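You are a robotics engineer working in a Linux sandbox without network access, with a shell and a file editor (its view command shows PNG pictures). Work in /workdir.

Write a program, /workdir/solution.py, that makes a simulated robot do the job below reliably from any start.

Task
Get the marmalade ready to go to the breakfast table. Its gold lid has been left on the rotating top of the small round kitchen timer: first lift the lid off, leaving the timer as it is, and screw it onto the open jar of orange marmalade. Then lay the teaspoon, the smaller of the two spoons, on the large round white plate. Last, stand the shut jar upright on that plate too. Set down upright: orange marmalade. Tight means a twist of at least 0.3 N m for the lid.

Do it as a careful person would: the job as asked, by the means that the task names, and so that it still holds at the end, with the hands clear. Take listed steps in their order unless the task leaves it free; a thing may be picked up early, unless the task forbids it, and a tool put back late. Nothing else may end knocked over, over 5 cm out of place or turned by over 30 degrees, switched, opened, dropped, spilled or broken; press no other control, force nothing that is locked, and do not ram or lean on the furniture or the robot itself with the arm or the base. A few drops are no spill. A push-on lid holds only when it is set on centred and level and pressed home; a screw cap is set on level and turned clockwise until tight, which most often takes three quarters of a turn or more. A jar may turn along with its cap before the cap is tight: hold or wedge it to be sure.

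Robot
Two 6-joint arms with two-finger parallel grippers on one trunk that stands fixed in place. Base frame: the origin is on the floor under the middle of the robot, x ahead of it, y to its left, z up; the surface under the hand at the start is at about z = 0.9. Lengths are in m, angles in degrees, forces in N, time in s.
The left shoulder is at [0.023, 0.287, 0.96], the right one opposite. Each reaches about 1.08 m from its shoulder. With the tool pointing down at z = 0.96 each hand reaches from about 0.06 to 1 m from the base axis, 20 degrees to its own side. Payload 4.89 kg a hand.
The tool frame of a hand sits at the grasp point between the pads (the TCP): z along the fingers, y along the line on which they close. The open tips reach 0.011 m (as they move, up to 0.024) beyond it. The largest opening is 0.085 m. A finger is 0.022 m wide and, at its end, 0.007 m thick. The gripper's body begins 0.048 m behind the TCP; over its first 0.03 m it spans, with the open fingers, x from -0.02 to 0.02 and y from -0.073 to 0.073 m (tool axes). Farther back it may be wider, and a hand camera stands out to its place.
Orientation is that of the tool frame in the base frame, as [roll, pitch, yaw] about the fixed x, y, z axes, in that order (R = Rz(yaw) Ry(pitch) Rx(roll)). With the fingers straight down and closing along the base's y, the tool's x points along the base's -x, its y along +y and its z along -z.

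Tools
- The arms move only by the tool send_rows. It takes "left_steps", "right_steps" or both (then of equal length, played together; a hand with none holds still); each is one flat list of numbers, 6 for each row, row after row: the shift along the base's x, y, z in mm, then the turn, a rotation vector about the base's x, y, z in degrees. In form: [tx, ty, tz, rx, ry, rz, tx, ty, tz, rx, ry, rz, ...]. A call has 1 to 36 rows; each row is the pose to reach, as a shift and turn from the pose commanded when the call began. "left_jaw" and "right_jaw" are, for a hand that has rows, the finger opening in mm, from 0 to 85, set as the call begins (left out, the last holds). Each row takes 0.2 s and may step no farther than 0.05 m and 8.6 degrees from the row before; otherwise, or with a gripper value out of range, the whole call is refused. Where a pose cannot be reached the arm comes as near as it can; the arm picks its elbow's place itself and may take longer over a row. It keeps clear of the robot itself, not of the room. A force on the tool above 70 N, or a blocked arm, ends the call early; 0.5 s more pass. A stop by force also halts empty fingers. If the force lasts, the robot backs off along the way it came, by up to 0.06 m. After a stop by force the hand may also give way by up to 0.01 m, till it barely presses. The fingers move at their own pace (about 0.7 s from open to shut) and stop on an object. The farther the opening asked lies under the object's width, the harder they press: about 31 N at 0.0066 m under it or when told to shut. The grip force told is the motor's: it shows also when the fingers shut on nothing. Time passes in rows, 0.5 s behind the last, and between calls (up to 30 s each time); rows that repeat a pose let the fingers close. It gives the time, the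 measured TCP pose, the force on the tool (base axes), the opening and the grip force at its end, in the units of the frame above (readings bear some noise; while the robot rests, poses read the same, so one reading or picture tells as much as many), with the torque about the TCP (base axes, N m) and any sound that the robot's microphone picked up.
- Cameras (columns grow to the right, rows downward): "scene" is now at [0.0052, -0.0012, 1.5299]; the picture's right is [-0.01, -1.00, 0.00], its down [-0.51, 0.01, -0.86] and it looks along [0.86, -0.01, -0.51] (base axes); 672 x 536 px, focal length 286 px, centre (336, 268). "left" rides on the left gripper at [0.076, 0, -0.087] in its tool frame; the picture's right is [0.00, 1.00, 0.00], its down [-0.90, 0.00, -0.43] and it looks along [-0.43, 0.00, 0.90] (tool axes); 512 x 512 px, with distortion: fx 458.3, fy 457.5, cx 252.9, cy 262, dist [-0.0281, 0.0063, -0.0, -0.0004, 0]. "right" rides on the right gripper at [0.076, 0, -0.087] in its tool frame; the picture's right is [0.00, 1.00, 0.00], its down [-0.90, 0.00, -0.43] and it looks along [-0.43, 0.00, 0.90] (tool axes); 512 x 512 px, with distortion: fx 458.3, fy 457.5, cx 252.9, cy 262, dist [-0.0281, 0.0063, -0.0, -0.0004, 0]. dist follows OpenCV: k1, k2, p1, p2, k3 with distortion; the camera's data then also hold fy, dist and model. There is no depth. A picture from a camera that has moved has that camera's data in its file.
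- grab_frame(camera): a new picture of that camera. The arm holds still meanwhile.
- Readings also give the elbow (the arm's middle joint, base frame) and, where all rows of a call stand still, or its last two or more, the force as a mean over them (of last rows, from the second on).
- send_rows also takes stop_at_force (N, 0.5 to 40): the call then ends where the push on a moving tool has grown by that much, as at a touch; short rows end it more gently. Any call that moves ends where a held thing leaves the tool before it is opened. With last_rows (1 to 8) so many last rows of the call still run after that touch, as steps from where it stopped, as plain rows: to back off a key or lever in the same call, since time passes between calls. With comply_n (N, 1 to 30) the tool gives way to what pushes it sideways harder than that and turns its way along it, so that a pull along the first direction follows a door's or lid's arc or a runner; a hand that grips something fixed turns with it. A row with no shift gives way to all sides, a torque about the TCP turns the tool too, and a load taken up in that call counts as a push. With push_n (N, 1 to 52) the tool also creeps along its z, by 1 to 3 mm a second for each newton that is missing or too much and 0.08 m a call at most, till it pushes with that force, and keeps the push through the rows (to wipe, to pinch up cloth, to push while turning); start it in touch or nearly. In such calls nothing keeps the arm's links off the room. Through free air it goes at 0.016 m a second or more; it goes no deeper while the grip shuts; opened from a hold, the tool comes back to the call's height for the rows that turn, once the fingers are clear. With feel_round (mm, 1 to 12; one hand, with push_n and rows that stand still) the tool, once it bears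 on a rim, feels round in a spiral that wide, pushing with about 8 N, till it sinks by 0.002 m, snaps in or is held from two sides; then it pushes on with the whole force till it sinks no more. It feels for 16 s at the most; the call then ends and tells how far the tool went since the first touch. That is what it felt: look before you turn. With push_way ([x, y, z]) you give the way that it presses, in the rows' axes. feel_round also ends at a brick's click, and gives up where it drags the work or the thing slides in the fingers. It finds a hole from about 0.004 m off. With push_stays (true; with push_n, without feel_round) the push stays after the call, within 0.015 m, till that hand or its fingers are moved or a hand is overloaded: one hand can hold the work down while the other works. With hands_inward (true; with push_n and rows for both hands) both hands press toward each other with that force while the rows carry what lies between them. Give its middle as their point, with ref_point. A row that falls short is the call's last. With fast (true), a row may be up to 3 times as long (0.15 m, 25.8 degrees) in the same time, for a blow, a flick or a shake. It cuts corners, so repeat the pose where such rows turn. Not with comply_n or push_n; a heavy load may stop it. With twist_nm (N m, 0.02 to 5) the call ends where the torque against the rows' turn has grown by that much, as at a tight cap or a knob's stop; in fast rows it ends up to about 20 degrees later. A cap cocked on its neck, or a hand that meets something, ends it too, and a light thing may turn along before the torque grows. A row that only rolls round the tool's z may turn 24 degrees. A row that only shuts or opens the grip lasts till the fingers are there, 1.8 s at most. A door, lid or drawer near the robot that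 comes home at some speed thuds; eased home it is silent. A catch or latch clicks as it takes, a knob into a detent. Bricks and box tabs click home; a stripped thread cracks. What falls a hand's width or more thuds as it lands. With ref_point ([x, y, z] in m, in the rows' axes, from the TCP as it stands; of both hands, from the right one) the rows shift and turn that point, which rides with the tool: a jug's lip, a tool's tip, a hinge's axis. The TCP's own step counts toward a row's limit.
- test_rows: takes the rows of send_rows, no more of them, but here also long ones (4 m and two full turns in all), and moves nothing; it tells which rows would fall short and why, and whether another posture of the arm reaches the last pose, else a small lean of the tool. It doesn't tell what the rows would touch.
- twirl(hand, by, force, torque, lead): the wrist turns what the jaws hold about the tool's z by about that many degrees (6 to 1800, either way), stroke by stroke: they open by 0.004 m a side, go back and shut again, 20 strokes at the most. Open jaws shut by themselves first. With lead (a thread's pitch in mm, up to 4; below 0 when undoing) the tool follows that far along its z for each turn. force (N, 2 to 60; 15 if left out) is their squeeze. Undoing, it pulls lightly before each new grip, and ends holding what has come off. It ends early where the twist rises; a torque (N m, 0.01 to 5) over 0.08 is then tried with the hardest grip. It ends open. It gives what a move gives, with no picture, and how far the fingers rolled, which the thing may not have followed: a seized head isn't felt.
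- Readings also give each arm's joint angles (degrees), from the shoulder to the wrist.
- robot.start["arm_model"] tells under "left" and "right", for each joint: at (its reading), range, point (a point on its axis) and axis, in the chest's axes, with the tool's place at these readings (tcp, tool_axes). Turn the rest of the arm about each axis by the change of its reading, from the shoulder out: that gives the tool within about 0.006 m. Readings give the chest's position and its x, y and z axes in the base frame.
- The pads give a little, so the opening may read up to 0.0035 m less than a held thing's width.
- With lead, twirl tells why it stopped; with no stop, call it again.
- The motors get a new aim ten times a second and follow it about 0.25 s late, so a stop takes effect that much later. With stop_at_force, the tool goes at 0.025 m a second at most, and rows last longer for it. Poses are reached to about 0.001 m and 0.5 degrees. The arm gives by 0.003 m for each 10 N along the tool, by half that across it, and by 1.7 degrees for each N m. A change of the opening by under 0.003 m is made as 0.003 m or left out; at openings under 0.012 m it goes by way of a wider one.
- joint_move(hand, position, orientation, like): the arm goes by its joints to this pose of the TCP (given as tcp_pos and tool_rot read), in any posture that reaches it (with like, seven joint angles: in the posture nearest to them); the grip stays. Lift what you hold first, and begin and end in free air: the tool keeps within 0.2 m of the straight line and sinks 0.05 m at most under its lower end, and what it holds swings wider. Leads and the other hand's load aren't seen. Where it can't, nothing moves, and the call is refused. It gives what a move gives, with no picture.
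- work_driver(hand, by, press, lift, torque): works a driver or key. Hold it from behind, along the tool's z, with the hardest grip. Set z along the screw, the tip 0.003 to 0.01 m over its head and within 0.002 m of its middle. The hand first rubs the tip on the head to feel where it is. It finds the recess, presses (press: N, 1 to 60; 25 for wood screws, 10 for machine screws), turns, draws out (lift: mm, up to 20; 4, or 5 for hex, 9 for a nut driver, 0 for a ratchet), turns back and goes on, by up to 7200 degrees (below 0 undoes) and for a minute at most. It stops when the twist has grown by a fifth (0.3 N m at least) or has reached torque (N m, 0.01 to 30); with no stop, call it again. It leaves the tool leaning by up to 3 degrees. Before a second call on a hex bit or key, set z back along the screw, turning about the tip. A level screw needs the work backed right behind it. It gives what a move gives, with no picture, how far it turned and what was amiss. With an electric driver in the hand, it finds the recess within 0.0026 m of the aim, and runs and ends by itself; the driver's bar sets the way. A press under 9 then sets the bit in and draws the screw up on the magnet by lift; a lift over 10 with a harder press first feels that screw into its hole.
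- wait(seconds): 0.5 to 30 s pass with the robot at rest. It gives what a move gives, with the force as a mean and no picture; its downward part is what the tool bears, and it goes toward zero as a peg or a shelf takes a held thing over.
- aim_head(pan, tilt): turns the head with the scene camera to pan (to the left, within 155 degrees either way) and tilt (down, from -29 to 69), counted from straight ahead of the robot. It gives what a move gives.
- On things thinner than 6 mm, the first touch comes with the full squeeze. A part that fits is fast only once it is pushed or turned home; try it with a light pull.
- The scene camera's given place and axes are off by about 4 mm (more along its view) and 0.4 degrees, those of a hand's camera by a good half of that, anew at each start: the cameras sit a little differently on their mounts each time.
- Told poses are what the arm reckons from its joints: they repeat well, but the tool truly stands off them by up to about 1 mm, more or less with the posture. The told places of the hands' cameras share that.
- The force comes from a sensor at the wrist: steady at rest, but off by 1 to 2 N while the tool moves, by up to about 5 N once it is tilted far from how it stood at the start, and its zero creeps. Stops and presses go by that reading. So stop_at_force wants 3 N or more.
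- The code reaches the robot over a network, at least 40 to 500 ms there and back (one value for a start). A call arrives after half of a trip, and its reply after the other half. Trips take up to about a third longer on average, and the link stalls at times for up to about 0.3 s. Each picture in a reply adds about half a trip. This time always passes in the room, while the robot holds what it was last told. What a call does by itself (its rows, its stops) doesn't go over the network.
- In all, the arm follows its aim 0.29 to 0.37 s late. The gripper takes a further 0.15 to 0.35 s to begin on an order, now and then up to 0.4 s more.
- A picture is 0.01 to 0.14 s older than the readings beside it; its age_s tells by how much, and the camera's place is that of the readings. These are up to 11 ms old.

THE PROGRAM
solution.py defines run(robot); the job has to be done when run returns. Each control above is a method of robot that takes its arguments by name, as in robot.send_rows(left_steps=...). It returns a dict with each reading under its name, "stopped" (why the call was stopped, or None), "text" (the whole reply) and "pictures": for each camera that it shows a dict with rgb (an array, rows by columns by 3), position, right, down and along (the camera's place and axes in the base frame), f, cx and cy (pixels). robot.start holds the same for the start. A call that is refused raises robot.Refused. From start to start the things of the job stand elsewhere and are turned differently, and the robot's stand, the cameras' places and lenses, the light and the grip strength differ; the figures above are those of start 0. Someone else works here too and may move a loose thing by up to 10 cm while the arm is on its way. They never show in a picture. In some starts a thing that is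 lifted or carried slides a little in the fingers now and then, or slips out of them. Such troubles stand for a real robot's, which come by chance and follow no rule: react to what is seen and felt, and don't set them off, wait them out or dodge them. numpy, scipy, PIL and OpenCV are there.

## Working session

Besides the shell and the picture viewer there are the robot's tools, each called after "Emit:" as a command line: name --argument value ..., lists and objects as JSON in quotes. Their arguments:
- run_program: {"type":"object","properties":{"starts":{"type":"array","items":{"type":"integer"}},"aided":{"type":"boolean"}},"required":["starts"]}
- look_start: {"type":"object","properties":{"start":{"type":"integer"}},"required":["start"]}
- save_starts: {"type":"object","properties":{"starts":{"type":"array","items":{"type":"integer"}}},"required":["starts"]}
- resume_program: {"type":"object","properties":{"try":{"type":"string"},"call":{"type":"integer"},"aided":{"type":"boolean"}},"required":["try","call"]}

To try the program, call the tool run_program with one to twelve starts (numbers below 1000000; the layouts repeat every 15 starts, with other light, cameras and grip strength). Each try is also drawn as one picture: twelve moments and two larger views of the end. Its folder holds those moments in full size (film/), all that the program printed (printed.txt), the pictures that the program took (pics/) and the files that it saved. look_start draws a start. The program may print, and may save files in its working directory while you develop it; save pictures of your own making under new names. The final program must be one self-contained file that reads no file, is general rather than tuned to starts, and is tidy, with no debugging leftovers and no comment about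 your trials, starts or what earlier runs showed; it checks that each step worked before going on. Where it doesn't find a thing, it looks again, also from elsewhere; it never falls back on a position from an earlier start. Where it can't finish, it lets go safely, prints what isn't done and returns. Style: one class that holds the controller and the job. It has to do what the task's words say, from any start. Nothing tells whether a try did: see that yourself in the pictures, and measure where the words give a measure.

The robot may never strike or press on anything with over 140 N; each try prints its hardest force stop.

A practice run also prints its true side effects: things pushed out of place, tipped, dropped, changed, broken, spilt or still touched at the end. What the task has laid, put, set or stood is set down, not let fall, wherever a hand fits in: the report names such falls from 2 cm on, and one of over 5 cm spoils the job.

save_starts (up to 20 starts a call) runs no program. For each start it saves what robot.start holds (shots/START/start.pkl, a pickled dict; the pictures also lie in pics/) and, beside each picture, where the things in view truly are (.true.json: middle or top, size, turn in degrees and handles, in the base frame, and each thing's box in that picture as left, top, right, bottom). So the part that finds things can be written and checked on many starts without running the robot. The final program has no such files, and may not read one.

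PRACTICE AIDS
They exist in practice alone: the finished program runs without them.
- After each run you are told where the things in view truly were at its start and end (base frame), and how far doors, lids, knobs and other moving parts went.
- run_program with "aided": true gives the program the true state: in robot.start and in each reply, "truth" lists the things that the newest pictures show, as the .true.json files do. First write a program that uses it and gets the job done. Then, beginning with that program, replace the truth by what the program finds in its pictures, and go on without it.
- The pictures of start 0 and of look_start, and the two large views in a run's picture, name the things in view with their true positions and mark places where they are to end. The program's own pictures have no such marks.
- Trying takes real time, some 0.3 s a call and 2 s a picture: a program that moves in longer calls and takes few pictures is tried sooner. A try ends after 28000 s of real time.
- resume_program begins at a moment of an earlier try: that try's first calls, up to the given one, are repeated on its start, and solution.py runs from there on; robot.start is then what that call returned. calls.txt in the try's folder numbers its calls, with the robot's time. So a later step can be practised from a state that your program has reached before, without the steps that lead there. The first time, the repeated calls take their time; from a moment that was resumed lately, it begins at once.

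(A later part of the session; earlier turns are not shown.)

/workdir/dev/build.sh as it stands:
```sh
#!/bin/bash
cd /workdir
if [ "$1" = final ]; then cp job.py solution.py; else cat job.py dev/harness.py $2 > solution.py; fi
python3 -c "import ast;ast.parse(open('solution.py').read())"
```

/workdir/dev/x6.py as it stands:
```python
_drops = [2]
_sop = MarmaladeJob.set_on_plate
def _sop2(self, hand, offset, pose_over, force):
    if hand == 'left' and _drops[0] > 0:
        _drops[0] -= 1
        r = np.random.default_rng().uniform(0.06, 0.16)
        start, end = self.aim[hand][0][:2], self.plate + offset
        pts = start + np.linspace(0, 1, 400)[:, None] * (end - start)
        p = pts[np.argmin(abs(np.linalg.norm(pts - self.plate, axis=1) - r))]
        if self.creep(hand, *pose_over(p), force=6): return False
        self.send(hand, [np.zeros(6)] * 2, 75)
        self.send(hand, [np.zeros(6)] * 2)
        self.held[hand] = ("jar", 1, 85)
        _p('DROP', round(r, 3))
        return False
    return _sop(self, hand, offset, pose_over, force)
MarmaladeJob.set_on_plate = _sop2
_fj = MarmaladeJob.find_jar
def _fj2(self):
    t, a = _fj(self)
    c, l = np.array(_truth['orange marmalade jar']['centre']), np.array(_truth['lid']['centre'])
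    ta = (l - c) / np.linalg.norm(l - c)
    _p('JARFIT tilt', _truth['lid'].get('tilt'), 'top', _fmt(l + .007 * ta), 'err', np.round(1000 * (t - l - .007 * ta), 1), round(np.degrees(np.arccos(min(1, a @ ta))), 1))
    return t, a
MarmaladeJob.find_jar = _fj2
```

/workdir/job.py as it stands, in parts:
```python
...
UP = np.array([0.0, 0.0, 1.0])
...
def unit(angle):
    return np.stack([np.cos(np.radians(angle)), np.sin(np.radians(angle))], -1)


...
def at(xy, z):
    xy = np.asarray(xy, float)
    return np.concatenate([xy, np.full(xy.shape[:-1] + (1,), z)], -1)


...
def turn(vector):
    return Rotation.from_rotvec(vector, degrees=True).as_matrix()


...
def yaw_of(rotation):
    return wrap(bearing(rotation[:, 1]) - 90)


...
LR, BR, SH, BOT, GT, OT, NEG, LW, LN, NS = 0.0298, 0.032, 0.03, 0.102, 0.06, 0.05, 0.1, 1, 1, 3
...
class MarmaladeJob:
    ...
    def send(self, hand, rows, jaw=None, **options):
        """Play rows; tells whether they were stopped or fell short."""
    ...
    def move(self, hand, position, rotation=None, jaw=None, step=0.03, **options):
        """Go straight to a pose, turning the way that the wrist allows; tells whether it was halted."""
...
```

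Emit:
run_program --starts '[76,78,80,82,84,86]' --aided true

```text
start 76: the program ran to its end; ended at 580 s after 276 calls; force stops 0; side effects: none; picture: runs/027_start76/film.png
truly, at the start (base frame, m): orange marmalade jar middle [0.596, 0.056, 0.951], turned -51.0 degrees; teaspoon middle [0.609, -0.226, 0.907], turned -115.0 degrees; dinner plate middle [0.807, 0.04, 0.912], turned 90.0 degrees; kitchen timer middle [0.659, 0.302, 0.917], turned -100.0 degrees; lid middle [0.659, 0.302, 0.964], turned -100.0 degrees; dial middle [0.659, 0.302, 0.948], turned to 0.0 degrees (shut 0.0, open 355.0); cutlery drawer middle [0.659, 0.25, 0.754], slid to 0.0 (shut 0.0, open 0.4); cereal bowl middle [0.865, 0.315, 0.934], turned -90.0 degrees; spoon middle [0.805, 0.435, 0.909], turned -16.0 degrees
truly, at the end (base frame, m): orange marmalade jar middle [0.82, 0.062, 0.958], turned -42.0 degrees; teaspoon middle [0.794, -0.003, 0.913], turned -22.0 degrees; dinner plate middle [0.807, 0.04, 0.912], turned 90.0 degrees; kitchen timer middle [0.659, 0.302, 0.917], turned -100.0 degrees; tumbler middle [0.65, -0.47, 0.946], turned -90.0 degrees; dial middle [0.659, 0.302, 0.948], turned to 0.0 degrees (shut 0.0, open 355.0); dish brush middle [0.78, -0.5, 0.92], turned -82.0 degrees
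truly, parts that move: dial turns from 0 (shut) to 355 (open) degrees: 0 at the start, 0 to 0 on the way, 0 at the end; cutlery drawer slides from 0 (shut) to 400 (open) mm: 0 at the start, 0 to 0 on the way, 0 at the end; kettle switch turns from 0 (shut) to 14 (open) degrees: 0 at the start, 0 to 0 on the way, 0 at the end; utensil drawer slides from 0 (shut) to 400 (open) mm: 0 at the start, 0 to 0 on the way, 0 at the end; kettle lid turns from 0 (shut) to 82 (open) degrees: -0 at the start, -0 to -0 on the way, -0 at the end; food cupboard door turns from 0 (shut) to 100 (open) degrees: 0 at the start, 0 to 0 on the way, 0 at the end
Done: the jar is shut tight and stands on the plate beside the teaspoon.

start 78: the program ran to its end; ended at 657 s after 297 calls; force stops 0; side effects: none; picture: runs/027_start78/film.png
truly, at the start (base frame, m): orange marmalade jar middle [0.555, -0.029, 0.951], turned 153.0 degrees; teaspoon middle [0.597, -0.22, 0.907], turned 46.0 degrees; dinner plate middle [0.8, 0.01, 0.912], turned -90.0 degrees; kitchen timer middle [0.54, 0.231, 0.917], turned -23.0 degrees; lid middle [0.54, 0.231, 0.964], turned -23.0 degrees; dial middle [0.54, 0.231, 0.948], turned to 0.0 degrees (shut 0.0, open 355.0); cereal bowl middle [0.865, 0.265, 0.934], turned -90.0 degrees; spoon middle [0.805, 0.385, 0.909], turned -16.0 degrees
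truly, at the end (base frame, m): orange marmalade jar middle [0.816, 0.036, 0.958], turned -151.0 degrees; teaspoon middle [0.775, -0.023, 0.913], turned -36.0 degrees; dinner plate middle [0.798, 0.012, 0.912], turned -88.0 degrees; kitchen timer middle [0.54, 0.231, 0.917], turned -23.0 degrees; tumbler middle [0.65, -0.52, 0.946], turned -90.0 degrees; dial middle [0.54, 0.231, 0.948], turned to -0.0 degrees (shut 0.0, open 355.0); dish brush middle [0.78, -0.55, 0.92], turned -82.0 degrees
truly, parts that move: dial turns from 0 (shut) to 355 (open) degrees: 0 at the start, 0 to 0 on the way, -0 at the end; cutlery drawer slides from 0 (shut) to 400 (open) mm: 0 at the start, 0 to 0 on the way, 0 at the end; kettle switch turns from 0 (shut) to 14 (open) degrees: 0 at the start, 0 to 0 on the way, 0 at the end; utensil drawer slides from 0 (shut) to 400 (open) mm: 0 at the start, 0 to 0 on the way, 0 at the end; kettle lid turns from 0 (shut) to 82 (open) degrees: -0 at the start, -0 to -0 on the way, -0 at the end; food cupboard door turns from 0 (shut) to 100 (open) degrees: 0 at the start, 0 to 0 on the way, 0 at the end
Done: the jar is shut tight and stands on the plate beside the teaspoon.

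start 80: the program ran to its end; ended at 648 s after 287 calls; force stops 0; side effects: none; picture: runs/027_start80/film.png
truly, at the start (base frame, m): orange marmalade jar middle [0.484, -0.084, 0.951], turned -122.0 degrees; teaspoon middle [0.566, -0.103, 0.907], turned -90.0 degrees; dinner plate middle [0.75, -0.04, 0.912], turned -90.0 degrees; kitchen timer middle [0.493, 0.117, 0.917], turned -146.0 degrees; lid middle [0.493, 0.117, 0.964], turned -146.0 degrees; dial middle [0.493, 0.117, 0.948], turned to 0.0 degrees (shut 0.0, open 355.0); mug middle [0.74, -0.37, 0.947], turned -125.0 degrees; cereal bowl middle [0.815, 0.215, 0.934], turned -90.0 degrees; spoon middle [0.755, 0.335, 0.909], turned -16.0 degrees; tumbler middle [0.6, -0.57, 0.946], turned -90.0 degrees; kettle switch middle [0.903, -0.326, 0.938], turned to 0.0 degrees (shut 0.0, open 14.0)
truly, at the end (base frame, m): orange marmalade jar middle [0.788, -0.023, 0.958], turned -99.0 degrees; teaspoon middle [0.735, -0.06, 0.913], turned -63.0 degrees; dinner plate middle [0.75, -0.04, 0.912], turned -90.0 degrees; kitchen timer middle [0.493, 0.117, 0.917], turned -146.0 degrees; tumbler middle [0.6, -0.57, 0.946], turned -90.0 degrees; mug middle [0.74, -0.37, 0.947], turned -125.0 degrees; milk pan middle [0.76, 0.62, 0.949], turned 90.0 degrees; dish brush middle [0.73, -0.6, 0.92], turned -82.0 degrees; dial middle [0.493, 0.117, 0.948], turned to 0.1 degrees (shut 0.0, open 355.0)
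truly, parts that move: dial turns from 0 (shut) to 355 (open) degrees: 0 at the start, 0 to 0.1 on the way, 0.1 at the end; kettle switch turns from 0 (shut) to 14 (open) degrees: 0 at the start, 0 to 0 on the way, 0 at the end; cutlery drawer slides from 0 (shut) to 400 (open) mm: 0 at the start, 0 to 0 on the way, 0 at the end; utensil drawer slides from 0 (shut) to 400 (open) mm: 0 at the start, 0 to 0 on the way, 0 at the end; kettle lid turns from 0 (shut) to 82 (open) degrees: -0 at the start, -0 to -0 on the way, -0 at the end
Done: the jar is shut tight and stands on the plate beside the teaspoon.

start 82: the program ran to its end; ended at 499 s after 249 calls; force stops 0; side effects: none; picture: runs/027_start82/film.png
truly, at the start (base frame, m): orange marmalade jar middle [0.471, 0.079, 0.951], turned 73.0 degrees; teaspoon middle [0.481, -0.085, 0.907], turned 40.0 degrees; dinner plate middle [0.717, -0.017, 0.912], turned 87.0 degrees; kitchen timer middle [0.609, 0.324, 0.917], turned 61.0 degrees; lid middle [0.609, 0.324, 0.964], turned 60.0 degrees; mug middle [0.74, -0.27, 0.947], turned -125.0 degrees; dial middle [0.609, 0.324, 0.948], turned to 0.0 degrees (shut 0.0, open 355.0); tumbler middle [0.6, -0.47, 0.946], turned -90.0 degrees
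truly, at the end (base frame, m): orange marmalade jar middle [0.733, 0.002, 0.958], turned 75.0 degrees; teaspoon middle [0.691, -0.053, 0.914], turned -38.0 degrees; dinner plate middle [0.717, -0.017, 0.912], turned 87.0 degrees; kitchen timer middle [0.609, 0.324, 0.917], turned 61.0 degrees; tumbler middle [0.6, -0.47, 0.946], turned -90.0 degrees; dial middle [0.609, 0.324, 0.948], turned to 0.0 degrees (shut 0.0, open 355.0); dish brush middle [0.73, -0.5, 0.92], turned -82.0 degrees; spoon middle [0.755, 0.435, 0.909], turned -16.0 degrees; mug middle [0.74, -0.27, 0.947], turned -125.0 degrees; milk pan middle [0.76, 0.72, 0.949], turned 90.0 degrees
truly, parts that move: dial turns from 0 (shut) to 355 (open) degrees: 0 at the start, 0 to 0 on the way, 0 at the end; cutlery drawer slides from 0 (shut) to 400 (open) mm: 0 at the start, 0 to 0 on the way, 0 at the end; utensil drawer slides from 0 (shut) to 400 (open) mm: 0 at the start, 0 to 0 on the way, 0 at the end; kettle lid turns from 0 (shut) to 82 (open) degrees: -0 at the start, -0 to -0 on the way, -0 at the end; kettle switch turns from 0 (shut) to 14 (open) degrees: 0 at the start, 0 to 0 on the way, 0 at the end; food cupboard door turns from 0 (shut) to 100 (open) degrees: 0 at the start, 0 to 0 on the way, 0 at the end
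Done: the jar is shut tight and stands on the plate beside the teaspoon.

start 84: the program ran to its end; ended at 598 s after 276 calls; force stops 0; side effects: none; picture: runs/027_start84/film.png
truly, at the start (base frame, m): orange marmalade jar middle [0.545, 0.013, 0.951], turned -72.0 degrees; teaspoon middle [0.538, -0.17, 0.907], turned -80.0 degrees; dinner plate middle [0.788, -0.048, 0.912], turned 5.0 degrees; kitchen timer middle [0.68, 0.225, 0.917], turned 75.0 degrees; lid middle [0.68, 0.225, 0.964], turned 75.0 degrees; dial middle [0.68, 0.225, 0.948], turned to 0.0 degrees (shut 0.0, open 355.0); mug middle [0.79, -0.32, 0.947], turned -125.0 degrees; tumbler middle [0.65, -0.52, 0.946], turned -90.0 degrees; cereal bowl middle [0.865, 0.265, 0.934], turned -90.0 degrees; cutlery drawer middle [0.659, 0.2, 0.754], slid to 0.0 (shut 0.0, open 0.4); spoon middle [0.805, 0.385, 0.909], turned -16.0 degrees
truly, at the end (base frame, m): orange marmalade jar middle [0.806, -0.03, 0.958], turned -59.0 degrees; teaspoon middle [0.76, -0.084, 0.913], turned -44.0 degrees; dinner plate middle [0.788, -0.048, 0.912], turned 5.0 degrees; kitchen timer middle [0.68, 0.225, 0.917], turned 75.0 degrees; tumbler middle [0.65, -0.52, 0.946], turned -90.0 degrees; dial middle [0.68, 0.225, 0.948], turned to 0.0 degrees (shut 0.0, open 355.0); dish brush middle [0.78, -0.55, 0.92], turned -82.0 degrees
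truly, parts that move: dial turns from 0 (shut) to 355 (open) degrees: 0 at the start, 0 to 0 on the way, 0 at the end; cutlery drawer slides from 0 (shut) to 400 (open) mm: 0 at the start, 0 to 0 on the way, 0 at the end; utensil drawer slides from 0 (shut) to 400 (open) mm: 0 at the start, 0 to 0 on the way, 0 at the end; kettle lid turns from 0 (shut) to 82 (open) degrees: -0 at the start, -0 to -0 on the way, -0 at the end; kettle switch turns from 0 (shut) to 14 (open) degrees: 0 at the start, 0 to 0 on the way, 0 at the end; food cupboard door turns from 0 (shut) to 100 (open) degrees: 0 at the start, 0 to 0 on the way, 0 at the end
Done: the jar is shut tight and stands on the plate beside the teaspoon.

start 86: the program ran to its end; ended at 613 s after 277 calls; force stops 0; side effects: none; picture: runs/027_start86/film.png
truly, at the start (base frame, m): orange marmalade jar middle [0.577, 0.009, 0.951], turned -8.0 degrees; teaspoon middle [0.556, -0.243, 0.907], turned 75.0 degrees; dinner plate middle [0.8, 0.01, 0.912], turned -90.0 degrees; kitchen timer middle [0.493, 0.21, 0.917], turned -141.0 degrees; lid middle [0.493, 0.21, 0.964], turned -141.0 degrees; dial middle [0.493, 0.21, 0.948], turned to 0.0 degrees (shut 0.0, open 355.0); mug middle [0.79, -0.32, 0.947], turned -125.0 degrees; tumbler middle [0.65, -0.52, 0.946], turned -90.0 degrees
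truly, at the end (base frame, m): orange marmalade jar middle [0.811, 0.033, 0.958], turned -4.0 degrees; teaspoon middle [0.786, -0.036, 0.914], turned 169.0 degrees; dinner plate middle [0.8, 0.01, 0.912], turned -90.0 degrees; kitchen timer middle [0.493, 0.21, 0.917], turned -141.0 degrees; tumbler middle [0.65, -0.52, 0.946], turned -90.0 degrees; dial middle [0.493, 0.21, 0.948], turned to 0.0 degrees (shut 0.0, open 355.0); dish brush middle [0.78, -0.55, 0.92], turned -82.0 degrees
truly, parts that move: dial turns from 0 (shut) to 355 (open) degrees: 0 at the start, 0 to 0 on the way, 0 at the end; cutlery drawer slides from 0 (shut) to 400 (open) mm: 0 at the start, 0 to 0 on the way, 0 at the end; kettle switch turns from 0 (shut) to 14 (open) degrees: 0 at the start, 0 to 0 on the way, 0 at the end; utensil drawer slides from 0 (shut) to 400 (open) mm: 0 at the start, 0 to 0 on the way, 0 at the end; kettle lid turns from 0 (shut) to 82 (open) degrees: -0 at the start, -0 to -0 on the way, -0 at the end; food cupboard door turns from 0 (shut) to 100 (open) degrees: 0 at the start, 0 to 0 on the way, 0 at the end
Done: the jar is shut tight and stands on the plate beside the teaspoon.
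```

```bash
cd /workdir; for d in runs/027_*; do echo "== $d: $(cat $d/printed.txt | tail -1)"; grep -E "DROP|JARFIT|short|limit" $d/trace.txt | cut -c1-150; done
```

```text
== runs/027_start76: Done: the jar is shut tight and stands on the plate beside the teaspoon.
JARFIT tilt 0 top [0.596, 0.056, 1.007] err [-0.1 -1.1 -0.5] 0.0
DROP 0.109
JARFIT tilt 0 top [0.76, 0.048, 1.013] err [-0.3 -1.1 -1.3] 0.7
JARFIT tilt 0 top [0.597, 0.056, 1.007] err [-0.7 -1.1 -0.5] 0.0
DROP 0.062
JARFIT tilt 9 top [0.766, 0.0536, 1.0159] err [ 0.9 -0.7 -1.4] 2.2
JARFIT tilt 0 top [0.598, 0.054, 1.007] err [-0.4 -0.7 -0.5] 0.0
JARFIT tilt 0 top [0.82, 0.062, 1.013] err [-0.6 -1.2 -0.5] 0.0
== runs/027_start78: Done: the jar is shut tight and stands on the plate beside the teaspoon.
JARFIT tilt 0 top [0.554, -0.029, 1.007] err [-1.1  0.6 -0.5] 0.0
DROP 0.128
JARFIT tilt 8 top [0.693, 0.0041, 1.0289] err [ 0.4 -0.2 -0.1] 4.3
JARFIT tilt 0 top [0.564, -0.029, 1.007] err [-1.2  0.9 -0.5] 0.0
DROP 0.065
JARFIT tilt 10 top [0.7569, 0.0283, 1.0159] err [-1.6 -0.6 -1.3] 2.8
JARFIT tilt 19 top [0.7612, 0.0284, 1.0156] err [-0.8  0.2 -2.1] 2.8
JARFIT tilt 0 top [0.562, -0.029, 1.007] err [-1.7  1.  -0.5] 0.0
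JARFIT tilt 0 top [0.816, 0.036, 1.013] err [-1.3  0.2 -0.5] 0.0
== runs/027_start80: Done: the jar is shut tight and stands on the plate beside the teaspoon.
JARFIT tilt 0 top [0.484, -0.084, 1.007] err [ 0.5 -0.1 -0.5] 0.0
JARFIT tilt 0 top [0.488, 0.014, 1.007] err [-0.1 -0.4 -0.5] 0.0
DROP 0.118
JARFIT tilt 8 top [0.6569, -0.0093, 1.0279] err [ 0.8 -0.1  0.4] 3.7
JARFIT tilt 0 top [0.492, -0.089, 1.007] err [ 0.1  0.1 -0.5] 0.0
DROP 0.108
JARFIT tilt 14 top [0.7076, -0.0479, 1.0158] err [ 0.8  0.4 -0.4] 2.7
JARFIT tilt 0 top [0.49, -0.086, 1.007] err [ 0.7  0.7 -0.5] 0.0
JARFIT tilt 0 top [0.788, -0.023, 1.013] err [ 0.2  0.8 -0.5] 0.0
== runs/027_start82: Done: the jar is shut tight and stands on the plate beside the teaspoon.
JARFIT tilt 0 top [0.472, 0.079, 1.007] err [ 1.5 -0.4 -0.5] 0.0
JARFIT tilt 0 top [0.518, 0.063, 1.007] err [ 2.3 -0.6 -0.5] 0.0
DROP 0.113
JARFIT tilt 8 top [0.6389, 0.0246, 1.0269] err [ 2.3 -1.2  0. ] 4.1
JARFIT tilt 0 top [0.484, 0.073, 1.007] err [ 1.4 -0.6 -0.5] 0.0
JARFIT tilt 0 top [0.733, 0.002, 1.013] err [ 1.1  0.5 -0.5] 0.0
== runs/027_start84: Done: the jar is shut tight and stands on the plate beside the teaspoon.
JARFIT tilt 0 top [0.544, 0.013, 1.007] err [-0.7 -0.2 -0.5] 0.0
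DROP 0.124
JARFIT tilt 8 top [0.689, -0.0114, 1.0289] err [-0.3 -0.4 -0.1] 1.8
JARFIT tilt 0 top [0.55, 0.01, 1.007] err [-0.7  0.2 -0.5] 0.0
DROP 0.063
JARFIT tilt 10 top [0.7511, -0.0243, 1.0159] err [-0.8 -1.2 -0.6] 1.9
JARFIT tilt 0 top [0.55, 0.012, 1.007] err [-0.4 -0.7 -0.5] 0.0
JARFIT tilt 0 top [0.806, -0.03, 1.013] err [-0.8 -0.5 -0.5] 0.0
== runs/027_start86: Done: the jar is shut tight and stands on the plate beside the teaspoon.
JARFIT tilt 0 top [0.577, 0.009, 1.007] err [-0.4  0.8 -0.5] 0.0
DROP 0.077
JARFIT tilt 10 top [0.7562, 0.0119, 1.0159] err [ 1.2  0.2 -2.1] 2.0
JARFIT tilt 0 top [0.581, 0.01, 1.007] err [-0.4  1.1 -0.5] 0.0
DROP 0.083
JARFIT tilt 20 top [0.7573, 0.0166, 1.0156] err [ 0.9  0.8 -2.1] 2.9
JARFIT tilt 0 top [0.584, 0.007, 1.007] err [-0.8  1.4 -0.5] 0.0
JARFIT tilt 0 top [0.811, 0.033, 1.013] err [-1.1  1.5 -0.5] 0.0
```

```bash
cd /workdir; cp job.py dev/job_v4.py; python3 - <<'E'
s=open('dev/x6.py').read()
s=s.replace("r = np.random.default_rng().uniform(0.06, 0.16)","rng = np.random.default_rng(); fwd = _drops[0] == 0; r = rng.uniform(0.09, 0.13) if fwd else rng.uniform(0.138, 0.158)")
s=s.replace("        self.send(hand, [np.zeros(6)] * 2, 75)\n","""        if fwd:
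            pos, rot = self.aim[hand]
            self.move(hand, pos + 0.01 * UP, turn(32 * at(unit(yaw_of(rot) + 90), 0)) @ rot)
        self.send(hand, [np.zeros(6)] * 2, 75)
""")
open('dev/x6.py','w').write(s)
E
dev/build.sh dev dev/x6.py
```

```text
(no output)
```

Emit:
run_program --starts '[88,89,90,92,94,96]' --aided true

```text
start 88: the program ran to its end; ended at 772 s after 339 calls; force stops 0; side effects: none; picture: runs/028_start88/film.png
truly, at the start (base frame, m): orange marmalade jar middle [0.51, 0.019, 0.951], turned 31.0 degrees; teaspoon middle [0.598, -0.178, 0.907], turned -168.0 degrees; dinner plate middle [0.8, 0.01, 0.912], turned -90.0 degrees; kitchen timer middle [0.65, 0.244, 0.917], turned -118.0 degrees; lid middle [0.65, 0.244, 0.964], turned -118.0 degrees; dial middle [0.65, 0.244, 0.948], turned to 0.0 degrees (shut 0.0, open 355.0); mug middle [0.79, -0.32, 0.947], turned -125.0 degrees; tumbler middle [0.65, -0.52, 0.946], turned -90.0 degrees
truly, at the end (base frame, m): orange marmalade jar middle [0.814, 0.032, 0.958], turned 24.0 degrees; teaspoon middle [0.77, -0.025, 0.913], turned 144.0 degrees; dinner plate middle [0.8, 0.01, 0.912], turned -90.0 degrees; kitchen timer middle [0.65, 0.244, 0.917], turned -118.0 degrees; tumbler middle [0.65, -0.52, 0.946], turned -90.0 degrees; dial middle [0.65, 0.244, 0.948], turned to 0.0 degrees (shut 0.0, open 355.0); dish brush middle [0.78, -0.55, 0.92], turned -82.0 degrees
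truly, parts that move: dial turns from 0 (shut) to 355 (open) degrees: 0 at the start, 0 to 0 on the way, 0 at the end; cutlery drawer slides from 0 (shut) to 400 (open) mm: 0 at the start, 0 to 0 on the way, 0 at the end; utensil drawer slides from 0 (shut) to 400 (open) mm: 0 at the start, 0 to 0 on the way, 0 at the end; kettle lid turns from 0 (shut) to 82 (open) degrees: -0 at the start, -0 to -0 on the way, -0 at the end; kettle switch turns from 0 (shut) to 14 (open) degrees: 0 at the start, 0 to 0 on the way, 0 at the end
Done: the jar is shut tight and stands on the plate beside the teaspoon.

start 89: the program ran to its end; ended at 681 s after 287 calls; force stops 0; side effects: none; picture: runs/028_start89/film.png
truly, at the start (base frame, m): orange marmalade jar middle [0.573, 0.029, 0.951], turned 114.0 degrees; teaspoon middle [0.612, -0.234, 0.907], turned -72.0 degrees; dinner plate middle [0.876, 0.026, 0.912], turned 180.0 degrees; kitchen timer middle [0.792, 0.261, 0.917], turned -170.0 degrees; lid middle [0.792, 0.261, 0.964], turned -170.0 degrees; dial middle [0.792, 0.261, 0.948], turned to 0.0 degrees (shut 0.0, open 355.0); mug middle [0.84, -0.32, 0.947], turned -125.0 degrees; tumbler middle [0.7, -0.52, 0.946], turned -90.0 degrees; cutlery drawer middle [0.709, 0.2, 0.754], slid to 0.0 (shut 0.0, open 0.4)
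truly, at the end (base frame, m): orange marmalade jar middle [0.905, 0.045, 0.958], turned 78.0 degrees; teaspoon middle [0.851, -0.01, 0.913], turned -41.0 degrees; dinner plate middle [0.876, 0.026, 0.912], turned 180.0 degrees; kitchen timer middle [0.792, 0.261, 0.917], turned -170.0 degrees; tumbler middle [0.7, -0.52, 0.946], turned -90.0 degrees
truly, parts that move: dial turns from 0 (shut) to 355 (open) degrees: 0 at the start, 0 to 0 on the way, 0 at the end; cutlery drawer slides from 0 (shut) to 400 (open) mm: 0 at the start, 0 to 0 on the way, 0 at the end; utensil drawer slides from 0 (shut) to 400 (open) mm: 0 at the start, 0 to 0 on the way, 0 at the end; kettle lid turns from 0 (shut) to 82 (open) degrees: -0 at the start, -0 to -0 on the way, -0 at the end; kettle switch turns from 0 (shut) to 14 (open) degrees: 0 at the start, 0 to 0 on the way, 0 at the end; food cupboard door turns from 0 (shut) to 100 (open) degrees: 0 at the start, 0 to 0 on the way, 0 at the end
Done: the jar is shut tight and stands on the plate beside the teaspoon.

start 90: the program ran to its end; ended at 802 s after 338 calls; force stops 0; side effects: jam tipped; picture: runs/028_start90/film.png
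truly, at the start (base frame, m): orange marmalade jar middle [0.6, -0.013, 0.951], turned 6.0 degrees; teaspoon middle [0.561, -0.205, 0.907], turned -109.0 degrees; dinner plate middle [0.85, -0.04, 0.912], turned -90.0 degrees; kitchen timer middle [0.619, 0.137, 0.917], turned -70.0 degrees; lid middle [0.619, 0.137, 0.964], turned -70.0 degrees; dial middle [0.619, 0.137, 0.948], turned to 0.0 degrees (shut 0.0, open 355.0); mug middle [0.84, -0.37, 0.947], turned -125.0 degrees; tumbler middle [0.7, -0.57, 0.946], turned -90.0 degrees
truly, at the end (base frame, m): orange marmalade jar middle [0.622, 0.061, 0.936], turned 79.0 degrees; teaspoon middle [0.82, -0.069, 0.914], turned -46.0 degrees; dinner plate middle [0.85, -0.04, 0.912], turned -90.0 degrees; kitchen timer middle [0.625, 0.14, 0.917], turned -69.0 degrees; tumbler middle [0.7, -0.57, 0.946], turned -90.0 degrees; dial middle [0.625, 0.14, 0.948], turned to 1.0 degrees (shut 0.0, open 355.0)
truly, parts that move: dial turns from 0 (shut) to 355 (open) degrees: 0 at the start, 0 to 1.6 on the way, 1 at the end; cutlery drawer slides from 0 (shut) to 400 (open) mm: 0 at the start, 0 to 0 on the way, 0 at the end; utensil drawer slides from 0 (shut) to 400 (open) mm: 0 at the start, 0 to 0 on the way, 0 at the end; kettle lid turns from 0 (shut) to 82 (open) degrees: -0 at the start, -0 to -0 on the way, -0 at the end; kettle switch turns from 0 (shut) to 14 (open) degrees: 0 at the start, 0 to 0 on the way, 0 at the end; food cupboard door turns from 0 (shut) to 100 (open) degrees: 0 at the start, 0 to 0 on the way, 0 at the end
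Not done: the jar is not standing on the plate beside the teaspoon (the jar could not be stood on the plate).

start 92: the program ran to its end; ended at 601 s after 280 calls; force stops 0; side effects: none; picture: runs/028_start92/film.png
truly, at the start (base frame, m): orange marmalade jar middle [0.576, -0.028, 0.951], turned -76.0 degrees; teaspoon middle [0.632, -0.275, 0.907], turned -179.0 degrees; dinner plate middle [0.85, 0.01, 0.912], turned -90.0 degrees; kitchen timer middle [0.709, 0.227, 0.917], turned 62.0 degrees; lid middle [0.709, 0.227, 0.964], turned 62.0 degrees; dial middle [0.709, 0.227, 0.948], turned to 0.0 degrees (shut 0.0, open 355.0); mug middle [0.84, -0.32, 0.947], turned -125.0 degrees; tumbler middle [0.7, -0.52, 0.946], turned -90.0 degrees; cereal bowl middle [0.915, 0.265, 0.934], turned -90.0 degrees; cutlery drawer middle [0.709, 0.2, 0.754], slid to 0.0 (shut 0.0, open 0.4); spoon middle [0.855, 0.385, 0.909], turned -16.0 degrees
truly, at the end (base frame, m): orange marmalade jar middle [0.871, 0.03, 0.958], turned -37.0 degrees; teaspoon middle [0.822, -0.021, 0.913], turned 139.0 degrees; dinner plate middle [0.85, 0.01, 0.912], turned -90.0 degrees; kitchen timer middle [0.709, 0.227, 0.917], turned 62.0 degrees; tumbler middle [0.7, -0.52, 0.946], turned -90.0 degrees; dial middle [0.709, 0.227, 0.948], turned to 0.0 degrees (shut 0.0, open 355.0)
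truly, parts that move: dial turns from 0 (shut) to 355 (open) degrees: 0 at the start, 0 to 0 on the way, 0 at the end; cutlery drawer slides from 0 (shut) to 400 (open) mm: 0 at the start, 0 to 0 on the way, 0 at the end; utensil drawer slides from 0 (shut) to 400 (open) mm: 0 at the start, 0 to 0 on the way, 0 at the end; kettle lid turns from 0 (shut) to 82 (open) degrees: -0 at the start, -0 to -0 on the way, -0 at the end; kettle switch turns from 0 (shut) to 14 (open) degrees: 0 at the start, 0 to 0 on the way, 0 at the end; food cupboard door turns from 0 (shut) to 100 (open) degrees: 0 at the start, 0 to 0 on the way, 0 at the end
Done: the jar is shut tight and stands on the plate beside the teaspoon.

start 94: the program ran to its end; ended at 889 s after 371 calls; force stops 0; side effects: none; picture: runs/028_start94/film.png
truly, at the start (base frame, m): orange marmalade jar middle [0.594, -0.023, 0.951], turned 14.0 degrees; teaspoon middle [0.57, -0.265, 0.907], turned 134.0 degrees; dinner plate middle [0.85, -0.04, 0.912], turned -90.0 degrees; kitchen timer middle [0.675, 0.235, 0.917], turned 143.0 degrees; lid middle [0.675, 0.235, 0.964], turned 143.0 degrees; dial middle [0.675, 0.235, 0.948], turned to 0.0 degrees (shut 0.0, open 355.0); mug middle [0.84, -0.37, 0.947], turned -125.0 degrees
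truly, at the end (base frame, m): orange marmalade jar middle [0.841, -0.025, 0.958], turned 102.0 degrees; dinner plate middle [0.857, -0.04, 0.912], turned -90.0 degrees; kitchen timer middle [0.675, 0.235, 0.917], turned 143.0 degrees; tumbler middle [0.7, -0.57, 0.946], turned -90.0 degrees; dial middle [0.675, 0.235, 0.948], turned to 0.0 degrees (shut 0.0, open 355.0)
truly, parts that move: dial turns from 0 (shut) to 355 (open) degrees: 0 at the start, 0 to 0 on the way, 0 at the end; cutlery drawer slides from 0 (shut) to 400 (open) mm: 0 at the start, 0 to 0 on the way, 0 at the end; utensil drawer slides from 0 (shut) to 400 (open) mm: 0 at the start, 0 to 0 on the way, 0 at the end; kettle lid turns from 0 (shut) to 82 (open) degrees: -0 at the start, -0 to -0 on the way, -0 at the end; kettle switch turns from 0 (shut) to 14 (open) degrees: 0 at the start, 0 to 0 on the way, 0 at the end; food cupboard door turns from 0 (shut) to 100 (open) degrees: 0 at the start, 0 to 0 on the way, 0 at the end
Not done: the jar is not standing on the plate beside the teaspoon (the teaspoon was not found).

start 96: the program ran to its end; ended at 562 s after 261 calls; force stops 0; side effects: none; picture: runs/028_start96/film.png
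truly, at the start (base frame, m): orange marmalade jar middle [0.572, 0.012, 0.951], turned -131.0 degrees; teaspoon middle [0.646, -0.27, 0.907], turned 118.0 degrees; dinner plate middle [0.85, 0.01, 0.912], turned -90.0 degrees; kitchen timer middle [0.719, 0.273, 0.917], turned -65.0 degrees; lid middle [0.719, 0.273, 0.964], turned -65.0 degrees; dial middle [0.719, 0.273, 0.948], turned to 0.0 degrees (shut 0.0, open 355.0)
truly, at the end (base frame, m): orange marmalade jar middle [0.865, 0.036, 0.958], turned -147.0 degrees; teaspoon middle [0.825, -0.023, 0.913], turned 143.0 degrees; dinner plate middle [0.85, 0.01, 0.912], turned -90.0 degrees; kitchen timer middle [0.719, 0.273, 0.917], turned -64.0 degrees; tumbler middle [0.7, -0.52, 0.946], turned -90.0 degrees; dial middle [0.719, 0.273, 0.948], turned to -0.0 degrees (shut 0.0, open 355.0)
truly, parts that move: dial turns from 0 (shut) to 355 (open) degrees: 0 at the start, 0 to 0 on the way, -0 at the end; cutlery drawer slides from 0 (shut) to 400 (open) mm: 0 at the start, 0 to 0 on the way, 0 at the end; utensil drawer slides from 0 (shut) to 400 (open) mm: 0 at the start, 0 to 0 on the way, 0 at the end; kettle lid turns from 0 (shut) to 82 (open) degrees: -0 at the start, -0 to -0 on the way, -0 at the end; kettle switch turns from 0 (shut) to 14 (open) degrees: 0 at the start, 0 to 0 on the way, 0 at the end; food cupboard door turns from 0 (shut) to 100 (open) degrees: 0 at the start, 0 to 0 on the way, 0 at the end
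Done: the jar is shut tight and stands on the plate beside the teaspoon.
```

```bash
cd /workdir; for d in runs/028_*; do echo "== $d: $(cat $d/printed.txt | tail -1)"; grep -E "DROP|JARFIT|short|limit" $d/trace.txt | cut -c1-150; done
```

```text
== runs/028_start88: Done: the jar is shut tight and stands on the plate beside the teaspoon.
JARFIT tilt 0 top [0.509, 0.02, 1.006] err [-0.1  0.6  0.5] 0.0
DROP 0.142
JARFIT tilt 90 top [0.52, 0.0149, 0.936] err [ 0.1  0.7 -1.1] 0.9
JARFIT tilt 0 top [0.509, 0.019, 1.006] err [-0.5  0.4  0.5] 0.0
DROP 0.104
JARFIT tilt 90 top [0.509, -0.0261, 0.936] err [122.5  -5.6 -23.1] 171.4
JARFIT tilt 90 top [0.5519, -0.032, 0.9339] err [-0.   0.9  2.1] 1.9
JARFIT tilt 90 top [0.452, 0.012, 0.936] err [-0.3  1.  -0.9] 1.6
JARFIT tilt 0 top [0.506, 0.016, 1.006] err [-0.3  0.5  0.5] 0.0
JARFIT tilt 0 top [0.814, 0.032, 1.013] err [-1.4  0.9 -0.5] 0.0
== runs/028_start89: Done: the jar is shut tight and stands on the plate beside the teaspoon.
JARFIT tilt 0 top [0.573, 0.029, 1.007] err [-0.1 -0.6 -0.5] 0.0
DROP 0.155
JARFIT tilt 90 top [0.584, 0.0527, 0.936] err [-0.   1.2  0.6] 0.1
JARFIT tilt 0 top [0.571, 0.027, 1.007] err [ 0.  -0.3 -0.5] 0.0
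DROP 0.105
JARFIT tilt 90 top [0.583, -0.0233, 0.936] err [-0.1 -0.4 -1.5] 1.3
JARFIT tilt 90 top [0.574, -0.0283, 0.936] err [ 0.2  0.1 -1.9] 1.0
JARFIT tilt 0 top [0.57, 0.026, 1.007] err [ 0.3 -0.8 -0.5] 0.0
    #281 t659.7 left {'left_jaw': 85} tcp [0.8342, 0.1001, 1.1705] w 0.0853 F [0.5, -0.1, 0.2] Mz -0.04  ['left hand out of reach, approached as far a
JARFIT tilt 0 top [0.905, 0.045, 1.013] err [-0.3 -0.3 -0.5] 0.0
== runs/028_start90: Not done: the jar is not standing on the plate beside the teaspoon (the jar could not be stood on the plate).
JARFIT tilt 0 top [0.6, -0.013, 1.007] err [-0.9 -0.4 -0.5] 0.0
DROP 0.147
JARFIT tilt 90 top [0.5691, 0.0783, 0.936] err [ 0.2  0.3 -1.5] 0.7
JARFIT tilt 90 top [0.5692, 0.0795, 0.936] err [ 0.2 -1.3 -1.6] 1.4
JARFIT tilt 90 top [0.5691, 0.0783, 0.936] err [ 0.1 -0.2 -1.9] 0.2
JARFIT tilt 90 top [0.5691, 0.0783, 0.936] err [ 0.2 -0.4 -1.7] 0.0
JARFIT tilt 90 top [0.5691, 0.0793, 0.936] err [ 0.3 -0.8 -2.1] 0.2
JARFIT tilt 90 top [0.5691, 0.0793, 0.936] err [ 0.3 -0.7 -2. ] 0.7
JARFIT tilt 90 top [0.5681, 0.0713, 0.936] err [-0.4 -0.2 -1.3] 0.5
JARFIT tilt 90 top [0.5681, 0.0713, 0.936] err [-0.4  0.  -0.6] 0.4
JARFIT tilt 90 top [0.5681, 0.0713, 0.936] err [-0.6 -0.2 -1.6] 0.4
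== runs/028_start92: Done: the jar is shut tight and stands on the plate beside the teaspoon.
JARFIT tilt 0 top [0.577, -0.028, 1.007] err [ 0.4 -0.9 -0.5] 0.0
DROP 0.155
JARFIT tilt 90 top [0.556, -0.0111, 0.936] err [ 0.  -0.2  1.7] 1.0
JARFIT tilt 0 top [0.575, -0.031, 1.007] err [ 0.5 -1.  -0.5] 0.0
DROP 0.09
JARFIT tilt 8 top [0.753, 0.0011, 1.0279] err [ 0.7 -0.9  0.6] 2.6
JARFIT tilt 0 top [0.583, -0.029, 1.007] err [ 1.1 -0.7 -0.5] 0.0
    #274 t580.8 left {'left_jaw': 85} tcp [0.8131, 0.08, 1.1731] w 0.0847 F [0.5, -0.3, 0.3] Mz -0.03  ['left hand out of reach, approached as far as 
JARFIT tilt 0 top [0.871, 0.03, 1.013] err [ 0.1 -0.4 -0.5] 0.0
== runs/028_start94: Not done: the jar is not standing on the plate beside the teaspoon (the teaspoon was not found).
JARFIT tilt 0 top [0.594, -0.023, 1.007] err [ 0.8 -0.2 -0.5] 0.0
DROP 0.139
JARFIT tilt 90 top [0.566, 0.0217, 0.936] err [-0.7  1.5  0.3] 0.4
JARFIT tilt 90 top [0.567, 0.0279, 0.936] err [ 0.1  0.7 -0.5] 0.5
JARFIT tilt 0 top [0.593, -0.025, 1.007] err [ 0.3  0.5 -0.5] 0.0
DROP 0.102
JARFIT tilt 90 top [0.556, -0.0649, 0.936] err [120.  -13.   -0.9] 169.4
JARFIT tilt 90 top [0.556, -0.0667, 0.936] err [-0.   1.  -0.9] 1.0
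JARFIT tilt 0 top [0.59, -0.026, 1.007] err [ 0.5 -0.2 -0.5] 0.0
    #299 t699.6 left {'left_jaw': 85} tcp [0.7848, 0.0283, 1.1725] w 0.0853 F [0.4, 0.3, 0.2] Mz -0.02  ['left hand out of reach, approached as far as
JARFIT tilt 0 top [0.841, -0.025, 1.013] err [ 0.1  0.7 -0.5] 0.0
== runs/028_start96: Done: the jar is shut tight and stands on the plate beside the teaspoon.
JARFIT tilt 0 top [0.572, 0.012, 1.007] err [ 0.2 -0.2 -0.5] 0.0
DROP 0.145
JARFIT tilt 90 top [0.552, -0.0119, 0.936] err [ 0.2 -0.3 -2.2] 0.6
JARFIT tilt 0 top [0.571, 0.012, 1.007] err [ 0.4 -0.2 -0.5] 0.0
DROP 0.119
JARFIT tilt 90 top [0.5542, -0.0366, 0.936] err [-0.   0.6 -0.2] 0.7
JARFIT tilt 0 top [0.569, 0.006, 1.007] err [-0.2  0.5 -0.5] 0.0
JARFIT tilt 0 top [0.865, 0.036, 1.013] err [-0.3  0.4 -0.5] 0.0
```

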